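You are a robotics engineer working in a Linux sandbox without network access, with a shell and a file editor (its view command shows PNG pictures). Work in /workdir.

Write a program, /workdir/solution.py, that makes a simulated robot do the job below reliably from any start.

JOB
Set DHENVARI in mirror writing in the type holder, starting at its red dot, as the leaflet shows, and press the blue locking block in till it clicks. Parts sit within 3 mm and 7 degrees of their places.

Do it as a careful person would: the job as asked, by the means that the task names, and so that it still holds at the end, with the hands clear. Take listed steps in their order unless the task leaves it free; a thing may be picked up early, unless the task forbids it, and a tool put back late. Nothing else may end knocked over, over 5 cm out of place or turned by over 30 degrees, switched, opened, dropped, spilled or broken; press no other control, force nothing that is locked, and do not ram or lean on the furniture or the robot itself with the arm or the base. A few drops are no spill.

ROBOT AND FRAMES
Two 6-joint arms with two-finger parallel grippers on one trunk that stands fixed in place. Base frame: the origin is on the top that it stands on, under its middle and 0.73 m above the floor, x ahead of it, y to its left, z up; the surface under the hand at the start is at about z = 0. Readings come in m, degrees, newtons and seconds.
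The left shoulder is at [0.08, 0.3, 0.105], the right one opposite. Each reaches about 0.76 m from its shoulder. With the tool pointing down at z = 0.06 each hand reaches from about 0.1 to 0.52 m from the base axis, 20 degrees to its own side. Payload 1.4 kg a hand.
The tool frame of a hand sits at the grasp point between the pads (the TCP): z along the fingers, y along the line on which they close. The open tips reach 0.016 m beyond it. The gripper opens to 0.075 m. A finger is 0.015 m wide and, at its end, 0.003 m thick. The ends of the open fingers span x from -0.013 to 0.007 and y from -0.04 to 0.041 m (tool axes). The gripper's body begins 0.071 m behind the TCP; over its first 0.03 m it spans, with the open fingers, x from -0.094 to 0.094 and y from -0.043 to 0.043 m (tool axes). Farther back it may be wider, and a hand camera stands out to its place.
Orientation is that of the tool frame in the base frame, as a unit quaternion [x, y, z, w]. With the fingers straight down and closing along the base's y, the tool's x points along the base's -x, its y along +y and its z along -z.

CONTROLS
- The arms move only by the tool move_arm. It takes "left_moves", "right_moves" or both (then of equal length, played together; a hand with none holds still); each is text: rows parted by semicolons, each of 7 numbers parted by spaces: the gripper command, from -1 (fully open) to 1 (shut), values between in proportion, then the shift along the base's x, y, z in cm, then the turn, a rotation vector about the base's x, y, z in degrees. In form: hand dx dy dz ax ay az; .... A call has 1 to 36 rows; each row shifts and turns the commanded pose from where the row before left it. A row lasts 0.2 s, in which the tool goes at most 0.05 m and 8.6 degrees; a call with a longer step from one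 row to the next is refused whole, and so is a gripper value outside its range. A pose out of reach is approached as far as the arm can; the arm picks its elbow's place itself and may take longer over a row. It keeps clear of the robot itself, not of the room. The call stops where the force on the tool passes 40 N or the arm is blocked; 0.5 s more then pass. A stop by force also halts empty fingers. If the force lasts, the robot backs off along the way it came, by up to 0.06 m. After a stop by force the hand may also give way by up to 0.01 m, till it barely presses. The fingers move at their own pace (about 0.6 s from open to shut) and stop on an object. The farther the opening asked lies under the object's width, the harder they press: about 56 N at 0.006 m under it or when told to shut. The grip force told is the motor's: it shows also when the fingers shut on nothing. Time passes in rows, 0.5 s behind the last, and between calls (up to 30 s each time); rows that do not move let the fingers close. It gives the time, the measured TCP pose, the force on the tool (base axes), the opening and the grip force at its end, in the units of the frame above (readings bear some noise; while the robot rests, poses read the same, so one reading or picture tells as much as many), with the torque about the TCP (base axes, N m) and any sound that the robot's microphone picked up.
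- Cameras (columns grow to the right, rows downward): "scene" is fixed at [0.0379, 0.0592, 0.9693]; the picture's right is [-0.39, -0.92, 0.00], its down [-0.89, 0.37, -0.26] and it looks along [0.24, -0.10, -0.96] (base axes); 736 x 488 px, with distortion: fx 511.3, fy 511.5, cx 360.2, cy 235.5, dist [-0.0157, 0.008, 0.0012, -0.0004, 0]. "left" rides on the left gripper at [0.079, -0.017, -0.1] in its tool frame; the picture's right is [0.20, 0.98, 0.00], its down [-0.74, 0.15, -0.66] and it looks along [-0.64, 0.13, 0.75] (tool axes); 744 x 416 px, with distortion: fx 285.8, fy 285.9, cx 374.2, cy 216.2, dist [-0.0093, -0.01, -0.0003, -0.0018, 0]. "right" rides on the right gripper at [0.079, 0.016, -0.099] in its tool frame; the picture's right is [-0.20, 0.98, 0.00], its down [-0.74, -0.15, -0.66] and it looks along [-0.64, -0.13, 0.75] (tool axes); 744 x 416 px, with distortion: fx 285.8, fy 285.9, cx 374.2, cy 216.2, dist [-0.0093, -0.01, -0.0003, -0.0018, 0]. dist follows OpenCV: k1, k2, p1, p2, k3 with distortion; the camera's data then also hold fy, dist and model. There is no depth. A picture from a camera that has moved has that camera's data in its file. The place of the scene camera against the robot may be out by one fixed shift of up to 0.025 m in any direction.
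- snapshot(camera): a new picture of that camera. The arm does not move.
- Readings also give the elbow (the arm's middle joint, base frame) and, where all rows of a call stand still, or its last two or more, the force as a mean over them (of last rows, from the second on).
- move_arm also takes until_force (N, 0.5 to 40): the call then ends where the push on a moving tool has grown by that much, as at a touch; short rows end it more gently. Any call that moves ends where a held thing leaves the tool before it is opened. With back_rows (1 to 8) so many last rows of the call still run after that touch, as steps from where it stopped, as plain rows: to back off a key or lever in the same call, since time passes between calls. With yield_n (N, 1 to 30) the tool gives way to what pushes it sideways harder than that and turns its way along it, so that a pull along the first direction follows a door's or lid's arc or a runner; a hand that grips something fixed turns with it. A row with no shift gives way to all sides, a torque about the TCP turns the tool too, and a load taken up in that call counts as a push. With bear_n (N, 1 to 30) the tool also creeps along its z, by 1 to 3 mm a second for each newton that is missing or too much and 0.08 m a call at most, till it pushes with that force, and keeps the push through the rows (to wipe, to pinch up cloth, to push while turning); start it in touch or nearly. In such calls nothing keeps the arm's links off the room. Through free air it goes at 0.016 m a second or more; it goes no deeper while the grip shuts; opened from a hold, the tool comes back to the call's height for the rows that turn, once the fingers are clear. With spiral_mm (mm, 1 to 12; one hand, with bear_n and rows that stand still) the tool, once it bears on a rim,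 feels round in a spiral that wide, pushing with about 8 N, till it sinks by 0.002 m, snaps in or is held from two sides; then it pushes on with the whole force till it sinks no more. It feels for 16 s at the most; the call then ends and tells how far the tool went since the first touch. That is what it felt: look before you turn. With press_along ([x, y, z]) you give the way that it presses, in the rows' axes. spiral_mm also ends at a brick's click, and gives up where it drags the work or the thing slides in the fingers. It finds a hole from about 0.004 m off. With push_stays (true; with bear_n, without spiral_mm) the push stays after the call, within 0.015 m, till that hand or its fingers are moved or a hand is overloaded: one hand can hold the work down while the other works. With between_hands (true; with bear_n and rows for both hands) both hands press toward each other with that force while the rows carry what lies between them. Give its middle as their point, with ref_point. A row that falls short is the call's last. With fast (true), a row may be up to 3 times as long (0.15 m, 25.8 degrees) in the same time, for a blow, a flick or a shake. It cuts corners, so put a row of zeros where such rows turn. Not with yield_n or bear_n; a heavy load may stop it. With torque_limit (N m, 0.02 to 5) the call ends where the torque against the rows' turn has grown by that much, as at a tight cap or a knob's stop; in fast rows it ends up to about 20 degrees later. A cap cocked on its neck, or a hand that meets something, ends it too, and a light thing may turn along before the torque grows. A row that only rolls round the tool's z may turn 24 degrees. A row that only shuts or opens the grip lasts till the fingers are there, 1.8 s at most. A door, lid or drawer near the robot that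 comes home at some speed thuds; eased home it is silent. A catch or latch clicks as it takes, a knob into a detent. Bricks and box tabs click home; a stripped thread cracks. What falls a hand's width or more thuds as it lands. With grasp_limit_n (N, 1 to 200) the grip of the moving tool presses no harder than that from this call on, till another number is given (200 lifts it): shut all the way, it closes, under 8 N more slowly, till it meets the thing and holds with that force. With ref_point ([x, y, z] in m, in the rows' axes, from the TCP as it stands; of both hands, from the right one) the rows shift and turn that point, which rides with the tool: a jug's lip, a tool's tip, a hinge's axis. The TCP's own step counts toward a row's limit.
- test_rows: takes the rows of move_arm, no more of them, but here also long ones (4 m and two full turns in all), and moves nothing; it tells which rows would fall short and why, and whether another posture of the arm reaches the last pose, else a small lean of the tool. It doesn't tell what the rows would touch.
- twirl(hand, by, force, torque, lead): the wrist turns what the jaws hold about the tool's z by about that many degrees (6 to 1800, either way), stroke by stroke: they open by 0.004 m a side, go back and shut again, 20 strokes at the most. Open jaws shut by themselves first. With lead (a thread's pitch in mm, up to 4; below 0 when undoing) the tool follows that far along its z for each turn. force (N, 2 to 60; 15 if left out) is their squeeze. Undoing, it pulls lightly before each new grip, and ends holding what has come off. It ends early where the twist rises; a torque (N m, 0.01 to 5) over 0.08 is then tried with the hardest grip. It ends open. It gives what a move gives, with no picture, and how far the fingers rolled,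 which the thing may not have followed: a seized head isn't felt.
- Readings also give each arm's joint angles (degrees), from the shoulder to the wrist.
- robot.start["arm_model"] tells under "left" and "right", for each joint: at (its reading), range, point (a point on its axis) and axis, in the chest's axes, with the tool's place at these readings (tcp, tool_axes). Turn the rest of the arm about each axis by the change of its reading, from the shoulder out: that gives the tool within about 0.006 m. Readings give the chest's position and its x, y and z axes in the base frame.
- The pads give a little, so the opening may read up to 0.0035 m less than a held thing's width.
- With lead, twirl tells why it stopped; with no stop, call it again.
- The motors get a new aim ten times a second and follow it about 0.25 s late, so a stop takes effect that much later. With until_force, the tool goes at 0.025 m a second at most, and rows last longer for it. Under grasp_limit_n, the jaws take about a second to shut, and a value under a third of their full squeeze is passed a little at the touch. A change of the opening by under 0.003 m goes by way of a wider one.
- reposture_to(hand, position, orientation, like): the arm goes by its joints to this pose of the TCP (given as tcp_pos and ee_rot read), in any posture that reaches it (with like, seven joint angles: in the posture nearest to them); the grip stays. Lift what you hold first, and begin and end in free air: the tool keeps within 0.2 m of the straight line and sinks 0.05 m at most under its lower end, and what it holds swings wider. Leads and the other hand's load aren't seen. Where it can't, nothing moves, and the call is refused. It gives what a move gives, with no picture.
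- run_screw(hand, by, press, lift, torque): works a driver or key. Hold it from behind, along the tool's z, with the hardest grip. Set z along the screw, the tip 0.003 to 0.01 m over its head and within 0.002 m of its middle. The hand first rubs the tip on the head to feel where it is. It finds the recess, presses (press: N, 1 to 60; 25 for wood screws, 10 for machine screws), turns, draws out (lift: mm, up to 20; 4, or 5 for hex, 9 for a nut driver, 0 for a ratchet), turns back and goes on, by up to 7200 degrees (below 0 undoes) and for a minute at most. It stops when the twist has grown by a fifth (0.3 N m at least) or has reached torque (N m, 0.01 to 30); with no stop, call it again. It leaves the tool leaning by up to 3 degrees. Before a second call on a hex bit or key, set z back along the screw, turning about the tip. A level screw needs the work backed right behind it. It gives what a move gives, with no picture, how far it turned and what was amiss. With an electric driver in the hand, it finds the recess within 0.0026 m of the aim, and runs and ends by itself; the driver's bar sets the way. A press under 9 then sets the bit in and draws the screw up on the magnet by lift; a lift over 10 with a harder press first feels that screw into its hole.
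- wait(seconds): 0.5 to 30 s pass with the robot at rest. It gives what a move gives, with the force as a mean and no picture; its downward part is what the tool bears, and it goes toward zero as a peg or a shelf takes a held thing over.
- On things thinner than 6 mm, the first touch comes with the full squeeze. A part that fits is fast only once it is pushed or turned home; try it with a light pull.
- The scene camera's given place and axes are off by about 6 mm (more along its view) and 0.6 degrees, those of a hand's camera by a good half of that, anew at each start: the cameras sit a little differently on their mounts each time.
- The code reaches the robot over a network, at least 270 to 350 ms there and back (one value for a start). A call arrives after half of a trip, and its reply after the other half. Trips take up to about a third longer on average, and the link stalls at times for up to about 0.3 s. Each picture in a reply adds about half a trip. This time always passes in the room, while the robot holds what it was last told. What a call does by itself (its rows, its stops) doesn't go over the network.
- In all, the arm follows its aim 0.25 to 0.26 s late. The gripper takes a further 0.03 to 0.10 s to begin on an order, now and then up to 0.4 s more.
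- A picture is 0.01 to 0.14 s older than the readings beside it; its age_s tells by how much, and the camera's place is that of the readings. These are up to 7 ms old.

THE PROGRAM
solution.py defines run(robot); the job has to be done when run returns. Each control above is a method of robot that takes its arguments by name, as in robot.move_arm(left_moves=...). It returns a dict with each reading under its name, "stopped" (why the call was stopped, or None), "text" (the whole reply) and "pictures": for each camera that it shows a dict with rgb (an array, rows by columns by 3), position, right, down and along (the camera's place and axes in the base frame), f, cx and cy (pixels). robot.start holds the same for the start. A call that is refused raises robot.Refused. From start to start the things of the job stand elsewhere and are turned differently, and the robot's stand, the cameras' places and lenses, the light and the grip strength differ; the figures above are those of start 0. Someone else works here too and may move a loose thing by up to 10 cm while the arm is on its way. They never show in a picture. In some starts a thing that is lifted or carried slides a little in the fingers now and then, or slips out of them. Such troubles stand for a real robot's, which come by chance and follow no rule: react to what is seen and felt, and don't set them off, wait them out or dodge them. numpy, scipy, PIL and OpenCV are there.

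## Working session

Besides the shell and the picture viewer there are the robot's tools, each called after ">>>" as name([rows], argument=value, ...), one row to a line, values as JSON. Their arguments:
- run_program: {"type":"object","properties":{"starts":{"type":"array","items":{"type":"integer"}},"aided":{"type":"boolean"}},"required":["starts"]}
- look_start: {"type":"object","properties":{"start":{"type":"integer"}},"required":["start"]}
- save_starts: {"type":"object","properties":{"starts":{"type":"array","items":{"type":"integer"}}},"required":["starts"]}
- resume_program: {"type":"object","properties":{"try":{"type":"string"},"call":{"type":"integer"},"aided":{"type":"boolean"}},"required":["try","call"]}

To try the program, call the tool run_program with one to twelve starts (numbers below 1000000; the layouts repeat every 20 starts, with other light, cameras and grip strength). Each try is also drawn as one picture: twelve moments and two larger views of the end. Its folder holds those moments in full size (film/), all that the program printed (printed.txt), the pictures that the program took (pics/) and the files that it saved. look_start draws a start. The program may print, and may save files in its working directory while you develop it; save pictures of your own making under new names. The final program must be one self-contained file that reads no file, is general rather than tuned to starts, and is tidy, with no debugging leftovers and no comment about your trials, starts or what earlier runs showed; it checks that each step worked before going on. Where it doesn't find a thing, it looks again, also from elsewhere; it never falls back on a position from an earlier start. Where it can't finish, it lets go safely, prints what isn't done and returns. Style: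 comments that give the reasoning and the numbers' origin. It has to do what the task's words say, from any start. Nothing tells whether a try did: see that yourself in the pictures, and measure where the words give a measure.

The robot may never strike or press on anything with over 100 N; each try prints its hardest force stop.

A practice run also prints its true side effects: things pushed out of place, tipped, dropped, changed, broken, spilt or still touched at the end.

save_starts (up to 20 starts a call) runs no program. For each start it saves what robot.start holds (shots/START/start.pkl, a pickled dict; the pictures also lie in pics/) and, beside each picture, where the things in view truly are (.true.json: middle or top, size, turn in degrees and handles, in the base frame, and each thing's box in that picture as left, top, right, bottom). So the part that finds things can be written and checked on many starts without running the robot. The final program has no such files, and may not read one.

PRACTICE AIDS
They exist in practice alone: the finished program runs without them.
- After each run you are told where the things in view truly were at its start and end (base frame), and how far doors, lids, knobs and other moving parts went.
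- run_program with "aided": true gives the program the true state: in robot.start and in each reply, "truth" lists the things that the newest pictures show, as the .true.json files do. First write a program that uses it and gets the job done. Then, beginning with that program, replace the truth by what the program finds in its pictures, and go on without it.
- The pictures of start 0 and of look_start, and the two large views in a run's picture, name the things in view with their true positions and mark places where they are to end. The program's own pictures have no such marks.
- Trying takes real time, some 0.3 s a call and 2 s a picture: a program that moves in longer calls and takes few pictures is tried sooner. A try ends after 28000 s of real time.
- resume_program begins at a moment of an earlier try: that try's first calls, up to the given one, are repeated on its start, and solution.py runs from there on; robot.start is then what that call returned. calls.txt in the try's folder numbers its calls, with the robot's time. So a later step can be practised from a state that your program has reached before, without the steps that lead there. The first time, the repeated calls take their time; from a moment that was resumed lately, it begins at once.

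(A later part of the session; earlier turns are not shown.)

```bash
cd /workdir; ls; wc -l src/*.py; cat src/a_head.py src/b_geom.py src/c_arm.py
```

```text
dev
pics
runs
shots
solution.py
src
start0
v
   26 src/a_head.py
  274 src/b_geom.py
  162 src/c_arm.py
  315 src/d_parts.py
  209 src/e_plan.py
  118 src/f_move.py
  237 src/g_look.py
  161 src/h_job.py
 1502 total
import copy
import heapq
import itertools

import cv2
import numpy as np
from scipy.spatial.transform import Rotation

MM = 0.001
DEG = np.pi / 180
UP = np.array([0.0, 0.0, 1.0])
HANDS = ("left", "right")

# ------------------------------------------------------------------------------- the kit
# All planning is done in the kit's frame: origin on the table under the middle of the slot,
# x toward the handle, y away from the red dot. Sizes are measured on the kit itself.
HOLDER_TOP = 34 * MM
HOLDER_HALF = (40 * MM, 86.5 * MM)
SLOT_HALF = (10.7 * MM, 64.5 * MM)
SLOT_FLOOR = 24 * MM
RED_DOT = np.array([0.0, -75.5 * MM, HOLDER_TOP])
BOARD_TOP = 12 * MM
BOARD_X = (-90 * MM, 170 * MM)
BOARD_HALF_Y = 360 * MM
RAIL_X = 162 * MM
RAIL_TOP = 36 * MM


# ------------------------------------------------------------------------------- geometry
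def rot(vector):
    return cv2.Rodrigues(np.asarray(vector, float))[0]


def rot_z(angle):
    return rot([0, 0, angle])


def rotvec(matrix):
    return Rotation.from_matrix(matrix).as_rotvec()


def cross_matrix(v):
    return np.array([[0, -v[2], v[1]], [v[2], 0, -v[0]], [-v[1], v[0], 0]])


def norm(v):
    return np.linalg.norm(v, axis=-1)


class Pose:
    """A rigid frame: position p and axes R (as columns)."""

    def __init__(self, p=(0, 0, 0), R=None):
        self.p = np.array(p, float)
        self.R = np.eye(3) if R is None else np.array(R, float)

    def __mul__(self, other):
        return Pose(self.p + self.R @ other.p, self.R @ other.R)

    def inverse(self):
        return Pose(-self.R.T @ self.p, self.R.T)

    def apply(self, points):
        return np.asarray(points) @ self.R.T + self.p

    def shifted(self, by):
        return Pose(self.p + by, self.R)

    def moved(self, twist):
        """Shifted by twist[:3] and turned about its own origin by twist[3:] (outer axes)."""
        return Pose(self.p + twist[:3], rot(twist[3:]) @ self.R)

    def minus(self, other):
        """The twist that moves other onto this pose."""
        return np.r_[self.p - other.p, rotvec(self.R @ other.R.T)]


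def pointing_down(yaw, tilt=0.0):
    """Tool axes: fingers down, the camera on the side opposite to yaw, raised by tilt."""
    return rot_z(yaw) @ np.diag([-1.0, 1.0, -1.0]) @ rot([0, tilt, 0])


def corners(size):
    return np.array(list(itertools.product((-0.5, 0.5), repeat=3))) * size


def sample(image, pixels):
    """Bilinear values of an image at an array of (column, row) places."""
    flat = pixels.reshape(-1, 2).astype(np.float32)
    count = len(flat)
    grid = np.pad(flat, ((0, -count % 1024), (0, 0))).reshape(-1, 1024, 2)
    values = cv2.remap(image, grid, None, cv2.INTER_LINEAR, borderMode=cv2.BORDER_REPLICATE)
    return values.reshape((-1,) + image.shape[2:])[:count].reshape(pixels.shape[:-1] + image.shape[2:])


# ------------------------------------------------------------------------------- pictures
# Sections through a finger in tool axes: z, x from, x to, thickness (from its outline in the
# hand cameras' pictures). The body behind the fingers follows the data sheet.
FINGER_SECTIONS = np.array([(16, -5, 3, 2), (0, -12, 6, 6), (-30, -40, 7, 16),
                            (-52, -80, 7, 27), (-66, -90, 7, 27)]) * MM
BODY_BOX = np.array([(-94, 2), (-46, 46), (-101, -68)]) * MM


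def gripper_hulls(opening):
    """Corner points (tool axes) of the two fingers and of the body."""
    fingers = [np.array([(x, side * (opening / 2 + y), z) for z, x0, x1, thick in FINGER_SECTIONS
                         for x in (x0, x1) for y in (0, thick)]) for side in (-1, 1)]
    return fingers + [np.array(list(itertools.product(*BODY_BOX)))]


class View:
    """One picture with its lens and the camera's pose (x right, y down, z along the view)."""

    def __init__(self, picture):
        self.rgb = np.asarray(picture["rgb"])
        self.focal = np.array([picture["f"], picture.get("fy", picture["f"])])
        self.middle = np.array([picture["cx"], picture["cy"]])
        self.dist = np.array(picture.get("dist", np.zeros(5)), float)
        axes = np.array([picture["right"], picture["down"], picture["along"]]).T
        self.pose = Pose(picture["position"], Rotation.from_matrix(axes).as_matrix())
        self.free = np.ones(self.rgb.shape[:2], np.float32)   # 0 where the gripper hides the view

    def at(self, pose):
        other = copy.copy(self)
        other.pose = pose
        return other

    def log_colour(self):
        """Logarithms make contrasts independent of the light; the offset tames dark grain."""
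        return np.log(self.rgb.astype(np.float32) + 16)

    def project(self, points):
        local = (np.asarray(points) - self.pose.p) @ self.pose.R
        depth = np.maximum(local[..., 2], 1e-3)
        x, y = local[..., 0] / depth, local[..., 1] / depth
        r2 = np.minimum(x * x + y * y, 2.6)   # the lens model holds only out to the corners
        k1, k2, p1, p2 = self.dist[:4]
        radial = 1 + k1 * r2 + k2 * r2 * r2
        bent = np.stack([x * radial + 2 * p1 * x * y + p2 * (r2 + 2 * x * x),
                         y * radial + p1 * (r2 + 2 * y * y) + 2 * p2 * x * y], -1)
        return np.clip(bent * self.focal + self.middle, -4000, 4000)

    def rays(self, pixels):
        pixels = np.asarray(pixels, float)
        scaled = ((pixels - self.middle) / self.focal).reshape(-1, 1, 2)
        flat = cv2.undistortPoints(scaled, np.eye(3), self.dist).reshape(pixels.shape)
        return np.concatenate([flat, np.ones(pixels.shape[:-1] + (1,))], -1) @ self.pose.R.T

    def on_plane(self, pixels, height):
        """Where the pixels' rays meet a level plane (very far off for rays that rise)."""
        rays = self.rays(pixels)
        return self.pose.p + rays * ((height - self.pose.p[2]) / np.minimum(rays[..., 2:], -1e-3))

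    def sees(self, points, margin=3):
        pixels = self.project(points)
        size = np.array(self.rgb.shape[1::-1])
        inside = ((pixels >= margin) & (pixels <= size - 1 - margin)).all(-1)
        ahead = (np.asarray(points) - self.pose.p) @ self.pose.R[:, 2] > 0.02
        return inside & ahead & (sample(self.free, pixels) > 0.5)

    def hide(self, points, grow=0):
        """Marks the outline of a convex thing as hidden."""
        hull = cv2.convexHull(np.round(self.project(points)).astype(np.int32))
        cv2.fillConvexPoly(self.free, hull, 0)
        if grow:
            cv2.polylines(self.free, [hull], True, 0, 2 * grow)

    def pixel_rates(self, points):
        """How the points' pixels change with a twist of the camera: (points, 2, 6)."""
        step = 1e-4
        here = self.project(points)
        return np.stack([self.at(self.pose.moved(step * unit)).project(points) - here
                         for unit in np.eye(6)], -1) / step


def find_red_dots(view):
    """Pixels of round, pure red spots (the handle is browner and long)."""
    red, green, blue = np.moveaxis(view.rgb.astype(np.float32), -1, 0)
    mask = (red > 1.35 * green) & (red > 50) & (np.abs(green - blue) < 0.15 * red)
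    mask = cv2.morphologyEx(mask.astype(np.uint8), cv2.MORPH_OPEN, np.ones((3, 3)))
    count, labels, stats, centres = cv2.connectedComponentsWithStats(mask)
    dots = []
    for i in range(1, count):
        if 15 < stats[i, cv2.CC_STAT_AREA] < 1500:
            outline = view.on_plane(np.argwhere(labels == i)[:, ::-1], HOLDER_TOP)[:, :2]
            # A disc's radius is twice the spread of its points; the dot's is 5.5 mm.
            radii = 2 * np.sqrt(np.maximum(np.linalg.eigvalsh(np.cov(outline.T)), 0))
            if radii[0] > 3.8 * MM and radii[1] < 7.2 * MM:
                dots.append(centres[i])
    return dots


def kit_edges(camera):
    """The kit's straight edges that a camera at this place can see: (from, to)."""
    hx, hy = HOLDER_HALF
    sx, sy = SLOT_HALF
    edges = []
    for s in (-1, 1):
        edges += [((s * hx, -hy, HOLDER_TOP), (s * hx, hy, HOLDER_TOP)),
                  ((-hx, s * hy, HOLDER_TOP), (hx, s * hy, HOLDER_TOP)),
                  ((s * sx, -hy, HOLDER_TOP), (s * sx, hy, HOLDER_TOP)),
                  ((-sx, s * sy, HOLDER_TOP), (sx, s * sy, HOLDER_TOP)),
                  ((BOARD_X[0], s * BOARD_HALF_Y, BOARD_TOP), (RAIL_X, s * BOARD_HALF_Y, BOARD_TOP))]
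        if s * camera[0] > hx + 0.02:
            edges.append(((s * hx, -hy, BOARD_TOP), (s * hx, hy, BOARD_TOP)))
        if s * camera[1] > hy + 0.02:
            edges.append(((-hx, s * hy, BOARD_TOP), (hx, s * hy, BOARD_TOP)))
    along_y = [(BOARD_X[0], BOARD_TOP), (BOARD_X[1], RAIL_TOP)]
    if camera[0] < RAIL_X - 0.02:
        along_y += [(RAIL_X, BOARD_TOP), (RAIL_X, RAIL_TOP)]
    edges += [((x, -BOARD_HALF_Y, z), (x, BOARD_HALF_Y, z)) for x, z in along_y]
    return np.array(edges)


def edge_pieces(view, edges, length):
    """Cuts edges into visible pieces of about that many pixels: middles, normals, edge numbers."""
    middles, normals, owners = [], [], []
    for number, (start, end) in enumerate(edges):
        points = np.linspace(start, end, 200)
        pixels = view.project(points)
        seen = view.sees(points, 6) & (norm(points - view.pose.p) < 0.45)
        steps = norm(np.diff(pixels, axis=0)) * (seen[1:] & seen[:-1])
        way = np.cumsum(steps)
        count = int(way[-1] / length)
        for i in np.searchsorted(way, (np.arange(count) + 0.5) * way[-1] / max(count, 1)):
            along = (pixels[i + 1] - pixels[i]) / steps[i]
            middles.append(points[i])
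            normals.append((-along[1], along[0]))
            owners.append(number)
    return np.reshape(middles, (-1, 3)), np.reshape(normals, (-1, 2)), np.array(owners, int)


def edge_peaks(view, image, pixels, normals, reach, length=12, keep=5):
    """Offsets along the normals, and strengths (0 to 1), of the best edges near the pixels.

    The blurred square of the gradient peaks on steps and on the middle of thin seams alike."""
    offsets = np.arange(-reach - 3, reach + 3.01, 0.5)
    along = np.linspace(-length / 2, length / 2, 7)[:, None] * normals[:, None, ::-1] * (1, -1)
    across = pixels[:, None] + offsets[:, None] * normals[:, None]
    profile = sample(image, across[:, :, None] + along[:, None]).mean(2)
    energy = (np.gradient(profile, 0.5, axis=1) ** 2).mean(-1).astype(np.float32)
    energy = np.sqrt(cv2.GaussianBlur(energy, (13, 1), 2.2))
    before, here, after = energy[:, :-2], energy[:, 1:-1], energy[:, 2:]
    size = np.array(view.rgb.shape[1::-1])
    usable = (sample(view.free, across) > 0.5) & ((across > 1) & (across < size - 2)).all(-1)
    peak = (here > before) & (here >= after) & (np.abs(offsets[1:-1]) <= reach) & usable[:, 1:-1]
    # Grain gives gradients near 0.006 a pixel, the faintest true edges about 0.03.
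    strength = np.where(peak, here ** 2 / (here ** 2 + 0.025 ** 2), 0)
    place = offsets[1:-1] + 0.25 * (after - before) / np.maximum(2 * here - before - after, 1e-9)
    best = np.argsort(-here * peak, axis=1)[:, :keep]
    return np.take_along_axis(place, best, 1), np.take_along_axis(strength, best, 1)


def match_edges(rates, offsets, strengths, starts, prior_mean, prior_info, widths):
    """Fits several guesses to the edge peaks by soft assignment with a narrowing window.

    Returns the best guess, its score, and each piece's weight and matched offset."""
    x = np.array(starts, float)
    for width in widths:
        miss = offsets - (x @ rates.T)[:, :, None]
        vote = strengths * np.exp(-0.5 * (miss / width) ** 2)
        total = vote.sum(-1)
        weight = total / (total + 0.15) / width ** 2
        target = (vote * offsets).sum(-1) / (total + 1e-9)
        info = (weight[:, None] * rates.T) @ rates + prior_info
        x = np.linalg.solve(info, ((weight * target) @ rates + prior_info @ prior_mean)[..., None])[..., 0]
    off_prior = x - prior_mean
    scores = vote.max(-1).sum(-1) - 0.5 * ((off_prior @ prior_info) * off_prior).sum(-1)
    best = np.argmax(scores)
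    return x[best], scores[best], weight[best] * widths[-1] ** 2, target[best]


def fit_kit(view, covariance):
    """Finds the camera's pose from the kit's edges, given a guess with this covariance.

    Returns the pose, the information matrix of the edges alone, the pose's offset that they
    ask for (as information vector) and the share of the edges that matched; or None."""
    image, guess = view.log_colour(), view.pose
    prior_info = np.linalg.inv(covariance)
    random = np.random.default_rng(0)
    for stage in range(3):
        points, normals, owners = edge_pieces(view, kit_edges(view.pose.p), 14)
        if len(points) < 12:
            return None
        rates = np.einsum("ni,nij->nj", normals, view.pixel_rates(points))
        spread = np.sqrt(np.percentile(((rates @ covariance) * rates).sum(1), 80))
        reach = (np.clip(3.5 * spread, 5, 45), 5, 3)[stage]
        offsets, strengths = edge_peaks(view, image, view.project(points), normals, reach,
                                        keep=int(3 + reach / 6))
        starts, widths = np.zeros((1, 6)), [1.2, 1.0, 0.8, 0.8, 0.8]
        if stage == 0:
            starts = random.multivariate_normal(np.zeros(6), covariance, int(np.clip(25 * spread, 20, 400)))
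            widths = np.geomspace(np.clip(spread / 2, 1.5, 5), 1.2, 12)
        twist, _, weight, target = match_edges(rates, offsets, strengths, starts,
                                               guess.minus(view.pose), prior_info, widths)
        view = view.at(view.pose.moved(twist))
    # The pieces of one edge share its errors (bevels, glints), so they count as about four.
    shared = weight / (1 + np.bincount(owners, weight)[owners] / 4) / 0.5 ** 2
    info = (shared * rates.T) @ rates
    return view.pose, info, (shared * (target - rates @ twist)) @ rates, weight.mean()


# ------------------------------------------------------------------------------- arm model
JOINTS = [0, 1, 3, 4, 5, 6]            # the third entry of the robot's lists is no joint
LINK_MASSES = np.array([1.2, 1.0, 0.45, 0.4, 0.8])   # rough; only the sag's shape rests on them
# What is not known of an arm, as slices of one vector, and how large it may be (data sheet).
OFFSETS, SAG, BASE, MOUNT = slice(0, 6), slice(6, 12), slice(12, 18), slice(18, 24)
ERROR_SIZES = np.r_[np.array([1, 1, 1, 2.5, 1.5, 2.5]) * DEG, np.array([0.01, 0.15, 0.2, 0.8, 0.8, 0.01]) * DEG,
                    np.array([15, 15, 5]) * MM, np.array([0.25, 0.4, 1.5]) * DEG, [3.5 * MM] * 3, [0.35 * DEG] * 3]
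# What one picture's camera pose may differ from the calibrated model (play in the gears).
PLAY = np.diag(np.r_[[0.6 * MM] * 3, [0.2 * DEG] * 3] ** 2)


class ArmModel:
    """Kinematics of one arm, both as the motors read it and as calibrated against the kit."""

    def __init__(self, start, hand):
        model = start["arm_model"][hand]
        chest = Pose(start["chest position"], np.array(start["chest axes"]).T)
        axes = np.array(model["axis"])[JOINTS] @ chest.R.T
        # The arms mirror each other; here every joint counts as the right arm's does.
        signs = np.sign(axes[range(6), [2, 1, 1, 1, 0, 2]]) * (1, 1, 1, 1, -1, -1)
        self.axes = axes * (signs / norm(axes))[:, None]
        self.points = chest.apply(np.array(model["point"])[JOINTS])
        self.rest = np.radians(model["at"])[JOINTS] * signs
        self.range = np.sort(np.radians(model["range"])[JOINTS] * signs[:, None])
        self.tool = chest * Pose(model["tcp"], Rotation.from_matrix(np.array(model["tool_axes"]).T).as_matrix())
        # Where the last two axes meet, in tool axes.
        self.centre = self.tool.inverse().apply(self.points[5] + self.axes[5] * ((self.points[4] - self.points[5]) @ self.axes[5]))
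        self.mount = self.tool.inverse() * View(start["pictures"][hand]).pose
        self.base = Pose()                # first guess of the robot's frame in the kit's frame
        self.errors = np.zeros(len(ERROR_SIZES))
        self.covariance = np.diag(ERROR_SIZES ** 2)
        self.sightings = []               # (joint angles, camera pose, information, pull)
        self.mount_sighting = (np.zeros((6, 6)), np.zeros(6))

    def chain(self, q):
        """The tool's pose, and each joint's axis and point, in the robot's frame."""
        R, p = np.eye(3), np.zeros(3)
        axes, points = np.empty((6, 3)), np.empty((6, 3))
        for j, angle in enumerate(q - self.rest):
            axes[j], points[j] = R @ self.axes[j], R @ self.points[j] + p
            R = R @ rot(self.axes[j] * angle)
            p = points[j] - R @ self.points[j]
        return Pose(p, R) * self.tool, axes, points

    def read_pose(self, q):
        return self.chain(q)[0]

    def flat(self, vector):
        """A vector in the plane of the arm at rest, as a complex number (outward + i up)."""
        return complex(vector[0] * self.axes[1, 1] - vector[1] * self.axes[1, 0], vector[2])

    def solve(self, pose):
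        """Joint angles at which the motors read this pose (elbow up), or None."""
        across, (foot, shoulder, elbow, wrist) = self.axes[1], self.points[:4]
        centre = pose.apply(self.centre) - foot
        swing = np.angle(complex(self.flat(centre).real, centre @ across))
        axes = rot_z(-swing) @ pose.R @ self.tool.R.T   # how the hand is turned from its rest
        roll_axis = axes @ self.axes[5]
        pitch = self.flat(roll_axis) / self.flat(self.axes[5])
        pitch /= abs(pitch)
        reach = (complex(norm(centre[:2]), centre[2]) + pitch * self.flat(wrist - self.tool.apply(self.centre))
                 - self.flat(shoulder - foot))
        upper, fore = self.flat(elbow - shoulder), self.flat(wrist - elbow)
        cosine = (abs(reach) ** 2 + abs(upper) ** 2 - abs(fore) ** 2) / (2 * abs(reach * upper))
        if abs(cosine) >= 1:
            return None
        raised = reach * abs(upper / reach) * np.exp(1j * np.arccos(cosine))
        slopes = -np.angle([raised / upper, (reach - raised) / fore, pitch])
        sideways = np.arcsin(self.axes[5] @ across) - np.arcsin(np.clip(roll_axis @ across, -1, 1))
        unrolled = rot(across * slopes[2]) @ rot(self.axes[4] * sideways)
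        rolled = unrolled.T @ axes @ self.axes[4]
        roll = np.arctan2(rolled @ cross_matrix(self.axes[5]) @ self.axes[4], rolled @ self.axes[4])
        return self.rest + (swing, slopes[0], slopes[1] - slopes[0], slopes[2] - slopes[1], sideways, roll)

    def margin(self, q):
        """How far the joints are from their stops, and the elbow from being straight."""
        if q is None:
            return -np.inf
        return min((q - self.range[:, 0]).min(), (self.range[:, 1] - q).min(), q[2] - 20 * DEG)

    def gravity_torques(self, q):
        tool, axes, points = self.chain(q)
        centres = np.vstack([(points[1:5] + points[2:6]) / 2, tool.apply([-0.04, 0, -0.09])])
        beyond = np.triu(np.ones((6, 6)))[:, 1:] * LINK_MASSES
        levers = beyond @ centres - beyond.sum(1)[:, None] * points
        return -9.81 * (levers[:, 1] * axes[:, 0] - levers[:, 0] * axes[:, 1])

    def true_base(self):
        """The robot's frame in the kit's frame; its error turns about the shoulder."""
        return (self.base * Pose(self.points[0])).moved(self.errors[BASE]) * Pose(-self.points[0])

    def true_mount(self):
        return self.mount.moved(self.errors[MOUNT])

    def bent(self, q):
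        return q + self.errors[OFFSETS] + self.errors[SAG] * self.gravity_torques(q)

    def true_pose(self, q):
        return self.true_base() * self.read_pose(self.bent(q))

    def true_solve(self, pose, with_sag=True):
        """Motor angles that truly put the tool at this pose in the kit's frame, or None."""
        bent = self.solve(self.true_base().inverse() * pose)
        if bent is None:
            return None
        q = bent - self.errors[OFFSETS]
        return q + bent - self.bent(q) if with_sag else q

    def camera(self, q):
        """The camera's pose in the kit's frame, and its rates with the arm's errors (6 x 24)."""
        base, torques = self.true_base(), self.gravity_torques(q)
        tool, axes, points = self.chain(q + self.errors[OFFSETS] + self.errors[SAG] * torques)
        tool, axes, points = base * tool, axes @ base.R.T, base.apply(points)
        camera = tool * self.true_mount()
        rates = np.zeros((6, len(self.errors)))
        rates[:, OFFSETS] = np.vstack([np.cross(axes, camera.p - points).T, axes.T])
        rates[:, SAG] = rates[:, OFFSETS] * torques
        rates[:, BASE] = np.eye(6)
        rates[:3, BASE][:, 3:] = -cross_matrix(camera.p - base.apply(self.points[0]))
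        rates[:, MOUNT] = np.kron(np.eye(2), tool.R)
        return camera, rates

    def calibrate(self):
        """Least-squares estimate of the arm's errors from all its sightings of the kit."""
        for _ in range(2):
            info = np.diag(ERROR_SIZES ** -2.0)
            pull = -info @ self.errors
            info[MOUNT, MOUNT] += self.mount_sighting[0]
            pull[MOUNT] += self.mount_sighting[1] - self.mount_sighting[0] @ self.errors[MOUNT]
            for q, seen, seen_info, seen_pull in self.sightings:
                camera, rates = self.camera(q)
                soften = np.linalg.inv(np.eye(6) + seen_info @ PLAY)
                info += rates.T @ soften @ seen_info @ rates
                pull += rates.T @ soften @ (seen_info @ seen.minus(camera) + seen_pull)
            self.covariance = np.linalg.inv(info)
            self.errors = self.errors + self.covariance @ pull

    def sight_fingertips(self, views, opening):
        """Fixes the camera's place on the hand by where the open fingertips show."""
        # Over several pictures the ground is bright somewhere, while the fingers stay black.
        greys = [view.rgb.mean(-1) for view in views]
        grey = np.percentile([g / np.median(g) for g in greys], 75, axis=0).astype(np.float32)
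        view = views[0].at(self.true_mount())
        tips = np.array([(4 * MM, side * (opening / 2 + 2.1 * MM), 15.3 * MM) for side in (-1, 1)])
        misses = []
        for pixel in view.project(tips):
            window = cv2.resize(cv2.getRectSubPix(grey, (61, 61), tuple(pixel)), None, fx=4, fy=4,
                                interpolation=cv2.INTER_CUBIC)
            dark = window < np.percentile(window, [3, 60]) @ (0.6, 0.4)
            _, labels, stats, _ = cv2.connectedComponentsWithStats(dark.astype(np.uint8))
            finger = np.argwhere(labels == 1 + np.argmax(stats[1:, cv2.CC_STAT_AREA]))
            apex = finger[finger[:, 0] < finger[:, 0].min() + 12].mean(0)[::-1]
            misses += list((apex + 0.5) / 4 - 30.5)
        rates = view.pixel_rates(tips).reshape(4, 6)
        spread = rates @ self.covariance[MOUNT, MOUNT] @ rates.T + np.eye(4)
        if misses @ np.linalg.solve(spread, misses) > 25:
            return False
        self.mount_sighting = (rates.T @ rates / 0.7 ** 2, rates.T @ (misses + rates @ self.errors[MOUNT]) / 0.7 ** 2)
        self.calibrate()
        return True
```

```bash
cd /workdir; cat src/d_parts.py
```

```text
# ------------------------------------------------------------------------------- the parts
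class Kind:
    """A sort of part. Its axes: x along the line of type, y up the letter, z out of the face."""

    def __init__(self, name, width, outlines=(), height=24, symmetric=False):
        self.name, self.symmetric = name, symmetric
        self.size = np.array([width, 20, height]) * MM
        # The face as a picture of 0.1 mm pixels, blurred as the cameras blur it.
        ink = np.zeros((281, 281), np.float32)
        cv2.fillPoly(ink, [np.round(np.reshape(o, (-1, 2)) * 10 + 140).astype(np.int32) for o in outlines], 1)
        self.ink = cv2.GaussianBlur(ink, (0, 0), 6)
        # Test points keep 1 mm from the face's edges, which glint.
        x, y = np.meshgrid(np.linspace(1 - width / 2, width / 2 - 1, width), np.linspace(-9, 9, 21))
        self.face = np.stack([x.ravel(), y.ravel(), np.full(x.size, height / 2)], -1) * MM
        self.face_ink = self.ink_at(self.face)

    def blank(self):
        """The same box for when its letter cannot be seen."""
        if self.name not in SLUGS:
            return self
        other = copy.copy(self)
        other.name = "?"
        return other

    def ink_at(self, points):
        return sample(self.ink, points[..., :2] / MM * 10 + 140)


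def oval(half_x, half_y):
    return [(half_x * np.cos(a), half_y * np.sin(a)) for a in np.arange(24) * 15 * DEG]


# Widths and mirrored letters (x, y, x, y, ... in mm), traced from pictures of the slugs.
SLUGS = {kind.name: kind for kind in [
    Kind("D", 15, [(5.8, 7.4, 0.5, 7.4, -2.3, 6.6, -4.4, 4.9, -5.6, 2.4, -5.9, 0, -5.6, -2.4, -4.4, -4.9, -2.3, -6.6,
                    0.5, -7.4, 5.8, -7.4),
                   (3.2, 4.6, -0.4, 4.3, -2.1, 3.1, -3, 1.2, -3, -1.2, -2.1, -3.1, -0.4, -4.3, 3.2, -4.6)]),
    Kind("H", 15, [(-6, 7.4, -6, -7.4, -3.2, -7.4, -3.2, -1.4, 3.2, -1.4, 3.2, -7.4, 6, -7.4, 6, 7.4, 3.2, 7.4,
                    3.2, 1.4, -3.2, 1.4, -3.2, 7.4)], symmetric=True),
    Kind("E", 13, [(-4.8, 7.4, -4.8, 4.6, 1.6, 4.6, 1.6, 1.35, -4.4, 1.35, -4.4, -1.35, 1.6, -1.35, 1.6, -4.6,
                    -4.8, -4.6, -4.8, -7.4, 4.8, -7.4, 4.8, 7.4)]),
    Kind("N", 15, [(6.3, 7.4, 3.7, 7.4, -3.6, -2.4, -3.6, 7.4, -6.3, 7.4, -6.3, -7.4, -3.7, -7.4, 3.6, 2.4,
                    3.6, -7.4, 6.3, -7.4)], symmetric=True),
    Kind("V", 14, [(-5.6, 7.4, -0.5, -7.4, 0.5, -7.4, 5.6, 7.4, 2.9, 7.4, 0, -1.2, -2.9, 7.4)]),
    Kind("A", 16, [(-1, 7.4, -6.5, -7.4, -3.8, -7.4, -2.1, -3.4, 2.1, -3.4, 3.8, -7.4, 6.5, -7.4, 1, 7.4),
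                   (0, 2.4, -1.1, -0.6, 1.1, -0.6)]),
    Kind("R", 14, [(5.3, 7.4, 0, 7.3, -2.3, 5.6, -3, 2.7, -1.6, -0.7, -5.5, -7.4, -2.4, -7.4, 1.6, -1.6, 2.6, -1.6,
                    2.6, -7.4, 5.3, -7.4), (2.6, 4.7, 0.7, 4.5, -0.1, 3.1, 0.7, 1.7, 2.6, 1.3)]),
    Kind("I", 8, [(-1.5, 7.4, -1.5, -7.4, 1.5, -7.4, 1.5, 7.4)], symmetric=True),
    Kind("O", 16, [oval(6.7, 7.4), oval(3.9, 4.4)], symmetric=True),
    Kind("S", 13, [(-3.9, 6.6, -4.7, 5.7, -4.5, 2.8, -0.4, 4.6, 1.1, 4.3, 1.7, 3.5, 0.7, 2.2, -4, -0.5, -5.1, -3.1,
                    -4.4, -5.3, -3.3, -6.4, -0.5, -7.3, 1.9, -7.3, 3.9, -6.6, 4.7, -5.7, 4.5, -2.8, 0.4, -4.6,
                    -1.1, -4.3, -1.7, -3.5, -0.7, -2.2, 4, 0.5, 5.1, 3.1, 4.4, 5.3, 3.3, 6.4, 0.5, 7.3, -1.9, 7.3)],
         symmetric=True)]}
BLOCK = Kind("block", 18, height=21, symmetric=True)
UNREAD = [Kind("?", 8), Kind("?", 14)]   # slugs whose letter has not been seen yet
# Ways to rest: face up, on either of the four sides, face down.
FACE_UP, FACE_DOWN = np.eye(3), rot([np.pi, 0, 0])
ON_SIDES = [rot([0, 90 * DEG, 0]) @ rot_z(quarter * 90 * DEG) for quarter in range(4)]


class Part:
    """A part as last seen. The distance of that sighting tells how exact it is."""

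    def __init__(self, kind, pose, distance=np.inf):
        self.kind, self.pose, self.distance = kind, pose, distance

    def corners(self):
        return self.pose.apply(corners(self.kind.size))

    def upright(self):
        return self.pose.R[2, 2] > 0.9


def half_height(kind, R):
    return np.abs(R[..., 2, :]) @ kind.size / 2


def depth_in_board(points):
    x, y = points[..., 0], np.abs(points[..., 1])
    return np.minimum(np.minimum(x - BOARD_X[0], BOARD_X[1] - x), BOARD_HALF_Y - y)


def ground(points):
    """Height of the surface that would bear a part at these places."""
    x, y = points[..., 0], np.abs(points[..., 1])
    return np.select([(np.abs(x) < 3 * MM) & (y < SLOT_HALF[1]),
                      (np.abs(x) < HOLDER_HALF[0]) & (y < HOLDER_HALF[1]),
                      depth_in_board(points) > -3 * MM],
                     [SLOT_FLOOR, HOLDER_TOP, BOARD_TOP], 0.0)


LEVELS = (0.0, BOARD_TOP, SLOT_FLOOR, HOLDER_TOP)
# A box's twelve edges: the signs of their two faces, and five points on each (in sizes).
EDGE_FACES = np.array([e for e in itertools.product((-1, 0, 1), repeat=3) if e.count(0) == 1])
EDGE_POINTS = EDGE_FACES[:, None] / 2 + (EDGE_FACES == 0)[:, None] * np.linspace(-0.38, 0.38, 5)[:, None]
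SLIDE_AND_TURN = np.array([[MM, 0, 0, 0, 0, 0], [0, MM, 0, 0, 0, 0], [0, 0, 0, 0, 0, 5 * DEG]])


def letter_patterns():
    """Every letter at every 10 degrees on a common grid of 1 mm: the ink and the face's area."""
    x, y = np.meshgrid(*[np.arange(-10, 11) * MM] * 2)
    grid = np.stack([x.ravel(), y.ravel(), np.zeros(x.size)], -1)
    names = [(kind, rot_z(step * 10 * DEG)) for kind in SLUGS.values() for step in range(36)]
    area = np.array([(np.abs(grid @ R) < kind.size / 2 - 0.4 * MM).all(-1) for kind, R in names], np.float32)
    ink = np.array([kind.ink_at(grid @ R) for kind, R in names])
    ink = (ink - (ink * area).sum(1, keepdims=True) / area.sum(1, keepdims=True)) * area
    return names, ink / norm(ink)[:, None], area


PATTERN_NAMES, PATTERN_INK, PATTERN_AREA = letter_patterns()


def refine(finders, kind, pose, freedoms=SLIDE_AND_TURN, steps=(1, 0.5, 0.25, 0.12), cost=None):
    """Climbs to the best score in these pictures by ever smaller steps: score and part."""
    moves = np.array(list(itertools.product((0, -1, 1), repeat=len(freedoms)))) @ freedoms
    for step in steps:
        for _ in range(5):
            p = pose.p + step * moves[:, :3]
            R = Rotation.from_rotvec(step * moves[:, 3:]).as_matrix() @ pose.R
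            scores = sum(finder.score(kind, p, R) for finder in finders) - (cost(p, R) if cost else 0)
            best = np.argmax(scores)
            pose = Pose(p[best], R[best])
            if best == 0:
                break
    return scores[best], Part(kind, pose, min(norm(pose.p - finder.view.pose.p) for finder in finders))


def best_fit(finders, guesses):
    """Refines each guess (kind, pose) roughly and the best one fully."""
    _, part = max((refine(finders, *guess, steps=(1, 0.5)) for guess in guesses), key=lambda fit: fit[0])
    return refine(finders, part.kind, part.pose, steps=(0.25, 0.12))[1]


class PartFinder:
    """Finds and measures parts in one picture whose camera pose is known."""

    def __init__(self, view):
        self.view = view
        self.colour = cv2.GaussianBlur(view.log_colour(), (0, 0), 0.7)
        self.light = cv2.GaussianBlur(view.rgb.astype(np.float32).mean(-1), (0, 0), 0.6)
        # The board is grey, so its red-to-blue ratio is the picture's colour cast.
        warmth = self.colour[..., 0] - self.colour[..., 2]
        board = np.stack(np.meshgrid(np.linspace(*BOARD_X, 30), np.linspace(-1, 1, 80) * BOARD_HALF_Y, BOARD_TOP), -1)
        board = board[view.sees(board) & (ground(board) == BOARD_TOP)]
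        if len(board) > 20:
            warmth = warmth - np.median(sample(warmth, view.project(board)))
        # In that logarithmic ratio brass lies at 0.4 to 1.2, the block at -0.7 to -1.2 and
        # bare steel above -0.3. The handle is told from brass by its lack of green.
        redness = self.colour[..., 0] - self.colour[..., 1]
        self.brass = np.clip((warmth - 0.1) / 0.3, 0, 1) * (redness < 0.2 + 0.25 * warmth)
        self.blue = np.clip((-warmth - 0.25) / 0.4, 0, 1)

    def outline_score(self, kind, p, R, reach=1.2):
        """For each pose, how well the box's edges lie on the picture's (0 to 1)."""
        view = self.view
        eye = np.einsum("nji,nj->ni", R, view.pose.p - p)
        facing = (eye[:, None] * EDGE_FACES > kind.size / 2).sum(-1)   # 1: outline, 2: inner edge
        pixels = view.project(p[:, None, None] + (EDGE_POINTS * kind.size) @ R.transpose(0, 2, 1)[:, None])
        along = pixels[:, :, -1] - pixels[:, :, 0]
        length = norm(along) + 1e-6
        normal = along[..., ::-1] * (1, -1) / length[..., None]
        normal *= np.sign((normal * (pixels[:, :, 2] - view.project(p)[:, None])).sum(-1, keepdims=True))
        step = reach * normal[:, :, None]
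        contrast = ((sample(self.colour, pixels + step) - sample(self.colour, pixels - step)) ** 2).mean(-1)
        stuff = self.blue if kind is BLOCK else self.brass
        filled = sample(stuff, pixels - 1.5 * step) - sample(stuff, pixels + 1.5 * step)
        inside = ((pixels > 2) & (pixels < np.array(self.light.shape[::-1]) - 3)).all(-1)
        visible = (sample(view.free, pixels + step) * inside) * length[..., None]
        edges, rim = visible * (facing > 0)[..., None], visible * (facing == 1)[..., None]
        # A contrast of 0.25 counts half; the added pixels make a mostly hidden box score low.
        return (0.6 * (edges * contrast / (contrast + 0.25 ** 2)).sum((1, 2)) / (edges.sum((1, 2)) + 30)
                + 0.4 * (rim * filled).sum((1, 2)) / (rim.sum((1, 2)) + 30))

    def letter_score(self, kind, p, R):
        """For each pose, the correlation of the face with the letter (0 if mostly hidden)."""
        points = p[:, None] + kind.face @ R.transpose(0, 2, 1)
        weight = self.view.sees(points, 1) * 1.0
        count = weight.sum(1, keepdims=True) + 1e-6
        light, ink = [(values - (values * weight).sum(1, keepdims=True) / count) * weight
                      for values in (sample(self.light, self.view.project(points)), kind.face_ink)]
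        match = (light * ink).sum(1) / (np.sqrt((light ** 2).sum(1) + 9 * count[:, 0]) * norm(ink) + 1e-6)
        return match * np.clip(weight.mean(1) / 0.8, 0, 1)

    def score(self, kind, p, R):
        outline = self.outline_score(kind, p, R)
        return outline + 2 * self.letter_score(kind, p, R) if kind.name in SLUGS else outline

    def scores(self, part):
        """The letter's and the outline's score of one part."""
        arguments = (part.kind, part.pose.p[None], part.pose.R[None])
        return self.letter_score(*arguments)[0], self.outline_score(*arguments)[0]

    def standing_slug(self, blob):
        """The best match for a slug that stands face up in this blob of pixels, or None."""
        outline = cv2.convexHull(blob.astype(np.int32))
        covered = cv2.fillConvexPoly(np.zeros_like(self.light), outline, 1)
        cv2.polylines(covered, [outline], True, 1, 7)
        guesses = []
        for level in LEVELS:
            # Seen from any side, a point low inside the slug lies behind brass.
            spots = self.view.on_plane(outline[:, 0], level + 7 * MM)
            low, high = spots.min(0), spots.max(0)
            if norm(high - low) > 0.25:
                continue
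            x, y = np.meshgrid(*[np.arange(low[i] - 13 * MM, high[i] + 14 * MM, MM) for i in (0, 1)])
            plane = np.stack([x, y, np.full(x.shape, level + 24 * MM)], -1)
            centres = plane[10:-10, 10:-10] - 12 * MM * UP
            possible = (ground(centres) == level) & (sample(covered, self.view.project(centres - 5 * MM * UP)) > 0)
            if not possible.any():
                continue
            windows = np.lib.stride_tricks.sliding_window_view(sample(self.light, self.view.project(plane)), (21, 21))
            light, centres = windows[possible].reshape(-1, 441), centres[possible]
            area = PATTERN_AREA.sum(1)
            spread = light ** 2 @ PATTERN_AREA.T - (light @ PATTERN_AREA.T) ** 2 / area
            match = light @ PATTERN_INK.T / np.sqrt(np.maximum(spread, 0) + 9 * area)
            for first in range(0, len(PATTERN_NAMES), 36):
                place, turn = np.unravel_index(np.argmax(match[:, first:first + 36]), (len(match), 36))
                kind, R = PATTERN_NAMES[first + turn]
                guesses.append((match[place, first + turn], kind, Pose(centres[place], R)))
        guesses = [guess[1:] for guess in sorted(guesses, key=lambda guess: -guess[0])[:4] if guess[0] > 0.6]
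        return best_fit([self], guesses) if guesses else None

    def plain_box(self, blob, kinds, rests):
        """The best match for a box in this blob of pixels, judged by its edges alone, or None."""
        shifts = np.array([(x, y, 0) for x in (-3, 0, 3) for y in (-3, 0, 3)]) * MM
        guesses = []
        for level, kind, rest in itertools.product(LEVELS, kinds, rests):
            centre = self.view.on_plane(blob.mean(0), level + half_height(kind, rest))
            if (ground(centre + shifts) == level).any():
                R = np.repeat([rot_z(step * 15 * DEG) @ rest for step in range(12)], len(shifts), 0)
                p = np.tile(centre + shifts, (12, 1))
                scores = self.outline_score(kind, p, R, reach=2.5)
                guesses += [(scores[i], kind, Pose(p[i], R[i])) for i in np.argsort(-scores)[:2]]
        guesses = [guess[1:] for guess in sorted(guesses, key=lambda guess: -guess[0])[:6]]
        return best_fit([self], guesses) if guesses else None

    def read_end(self, box):
        """Reads the letter on the near end of a lying slug; if that is blank, it is on the other."""
        toward = (self.view.pose.p - box.pose.p) / box.distance
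        R = box.pose.R if box.pose.R[:, 2] @ toward > 0 else box.pose.R @ FACE_DOWN
        guesses = []
        for kind, quarter in itertools.product(SLUGS.values(), range(4)):
            turned = R @ rot_z(quarter * 90 * DEG)
            rise = half_height(kind, turned) - half_height(box.kind, R)
            if abs(kind.size[0] - box.kind.size[0]) < 3 * MM and abs(rise) < 3.5 * MM:
                guesses.append((kind, Pose(box.pose.p + rise * toward / toward[2], turned)))
        if R[:, 2] @ toward > 0.3:   # flatter than this, the face is under 10 pixels high
            part = best_fit([self], guesses)
            if self.scores(part)[0] > 0.75:
                return part
        return Part(box.kind, Pose(box.pose.p, R @ FACE_DOWN), box.distance)

    def blobs(self, mask):
        """Pixels of each patch that is about as large as a part and lies in front of the rail."""
        mask = cv2.morphologyEx(mask.astype(np.uint8), cv2.MORPH_CLOSE, np.ones((5, 5)))
        count, labels, stats, centres = cv2.connectedComponentsWithStats(mask)
        for i in range(1, count):
            spot = self.view.on_plane(centres[i], BOARD_TOP + 12 * MM)
            distance = norm(spot - self.view.pose.p)
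            area = stats[i, cv2.CC_STAT_AREA] * (distance / self.view.focal[0] / MM) ** 2
            if distance < 0.3 and spot[0] < RAIL_X + 15 * MM and area > 45 and stats[i, cv2.CC_STAT_AREA] > 80:
                yield np.argwhere(labels == i)[:, ::-1].astype(float)

    def find_all(self, known=()):
        """Every part in the picture besides the known ones."""
        search = self.view.at(self.view.pose)
        search.free = self.view.free.copy()
        # The rail, the leaflet behind it, the board's sides and the handle have colours like brass.
        coloured = np.argwhere(np.maximum(self.brass, self.blue) > 0.5)
        if len(coloured) == 0:
            return []
        table, low, high = (self.view.on_plane(coloured[:, ::-1], height) for height in (0, BOARD_TOP, RAIL_TOP))
        behind = np.maximum(low[:, 0], high[:, 0]) > RAIL_X - 1.5 * MM
        side = (depth_in_board(table) > -1.5 * MM) & (depth_in_board(low) < 1.5 * MM)
        middle = (low + high) / 2
        handle = (np.abs(middle[:, 1]) < 13 * MM) & (np.abs(middle[:, 0] - 0.09) < 0.045)
        search.free[tuple(coloured[behind | side | handle].T)] = 0
        for part in known:
            search.hide(part.corners(), 3)
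        found = []
        for _ in range(3):   # parts that overlap in the picture come off one at a time
            new = [self.slug_in(blob) for blob in self.blobs(self.brass * search.free > 0.5)]
            new = [part for part in new if part and all(norm(part.pose.p - old.pose.p) > 7 * MM for old in found)]
            for part in new:
                search.hide(part.corners(), 3)
            found += new
            if not new:
                break
        for blob in self.blobs(self.blue * search.free > 0.5):
            part = self.plain_box(blob, [BLOCK], [FACE_UP] + ON_SIDES[:2])
            if self.plausible(part):
                found.append(part)
        return found

    def plausible(self, box):
        """Edges alone tell little, so such a box has to be wholly in view."""
        return (box is not None and self.scores(box)[1] > 0.6
                and self.view.sees(box.pose.apply(corners(box.kind.size + 4 * MM))).all())

    def slug_in(self, blob):
        part = self.standing_slug(blob)
        if part:
            letter, outline = self.scores(part)
            # Half a letter can pass for another, and any stroke for an I.
            stroke = part.kind.name == "I"
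            whole = self.view.sees(part.pose.apply(part.kind.face * (2.5 if stroke else 1.15, 1.1, 1))).all()
            if letter > 0.82 and outline > (0.45 if stroke else 0.3 if letter < 0.93 else 0.1):
                return part if whole else None
        box = self.plain_box(blob, UNREAD, ON_SIDES[:2] + [FACE_DOWN])
        if not self.plausible(box):
            return None
        return box if abs(box.pose.R[2, 2]) > 0.5 else self.read_end(box)
```

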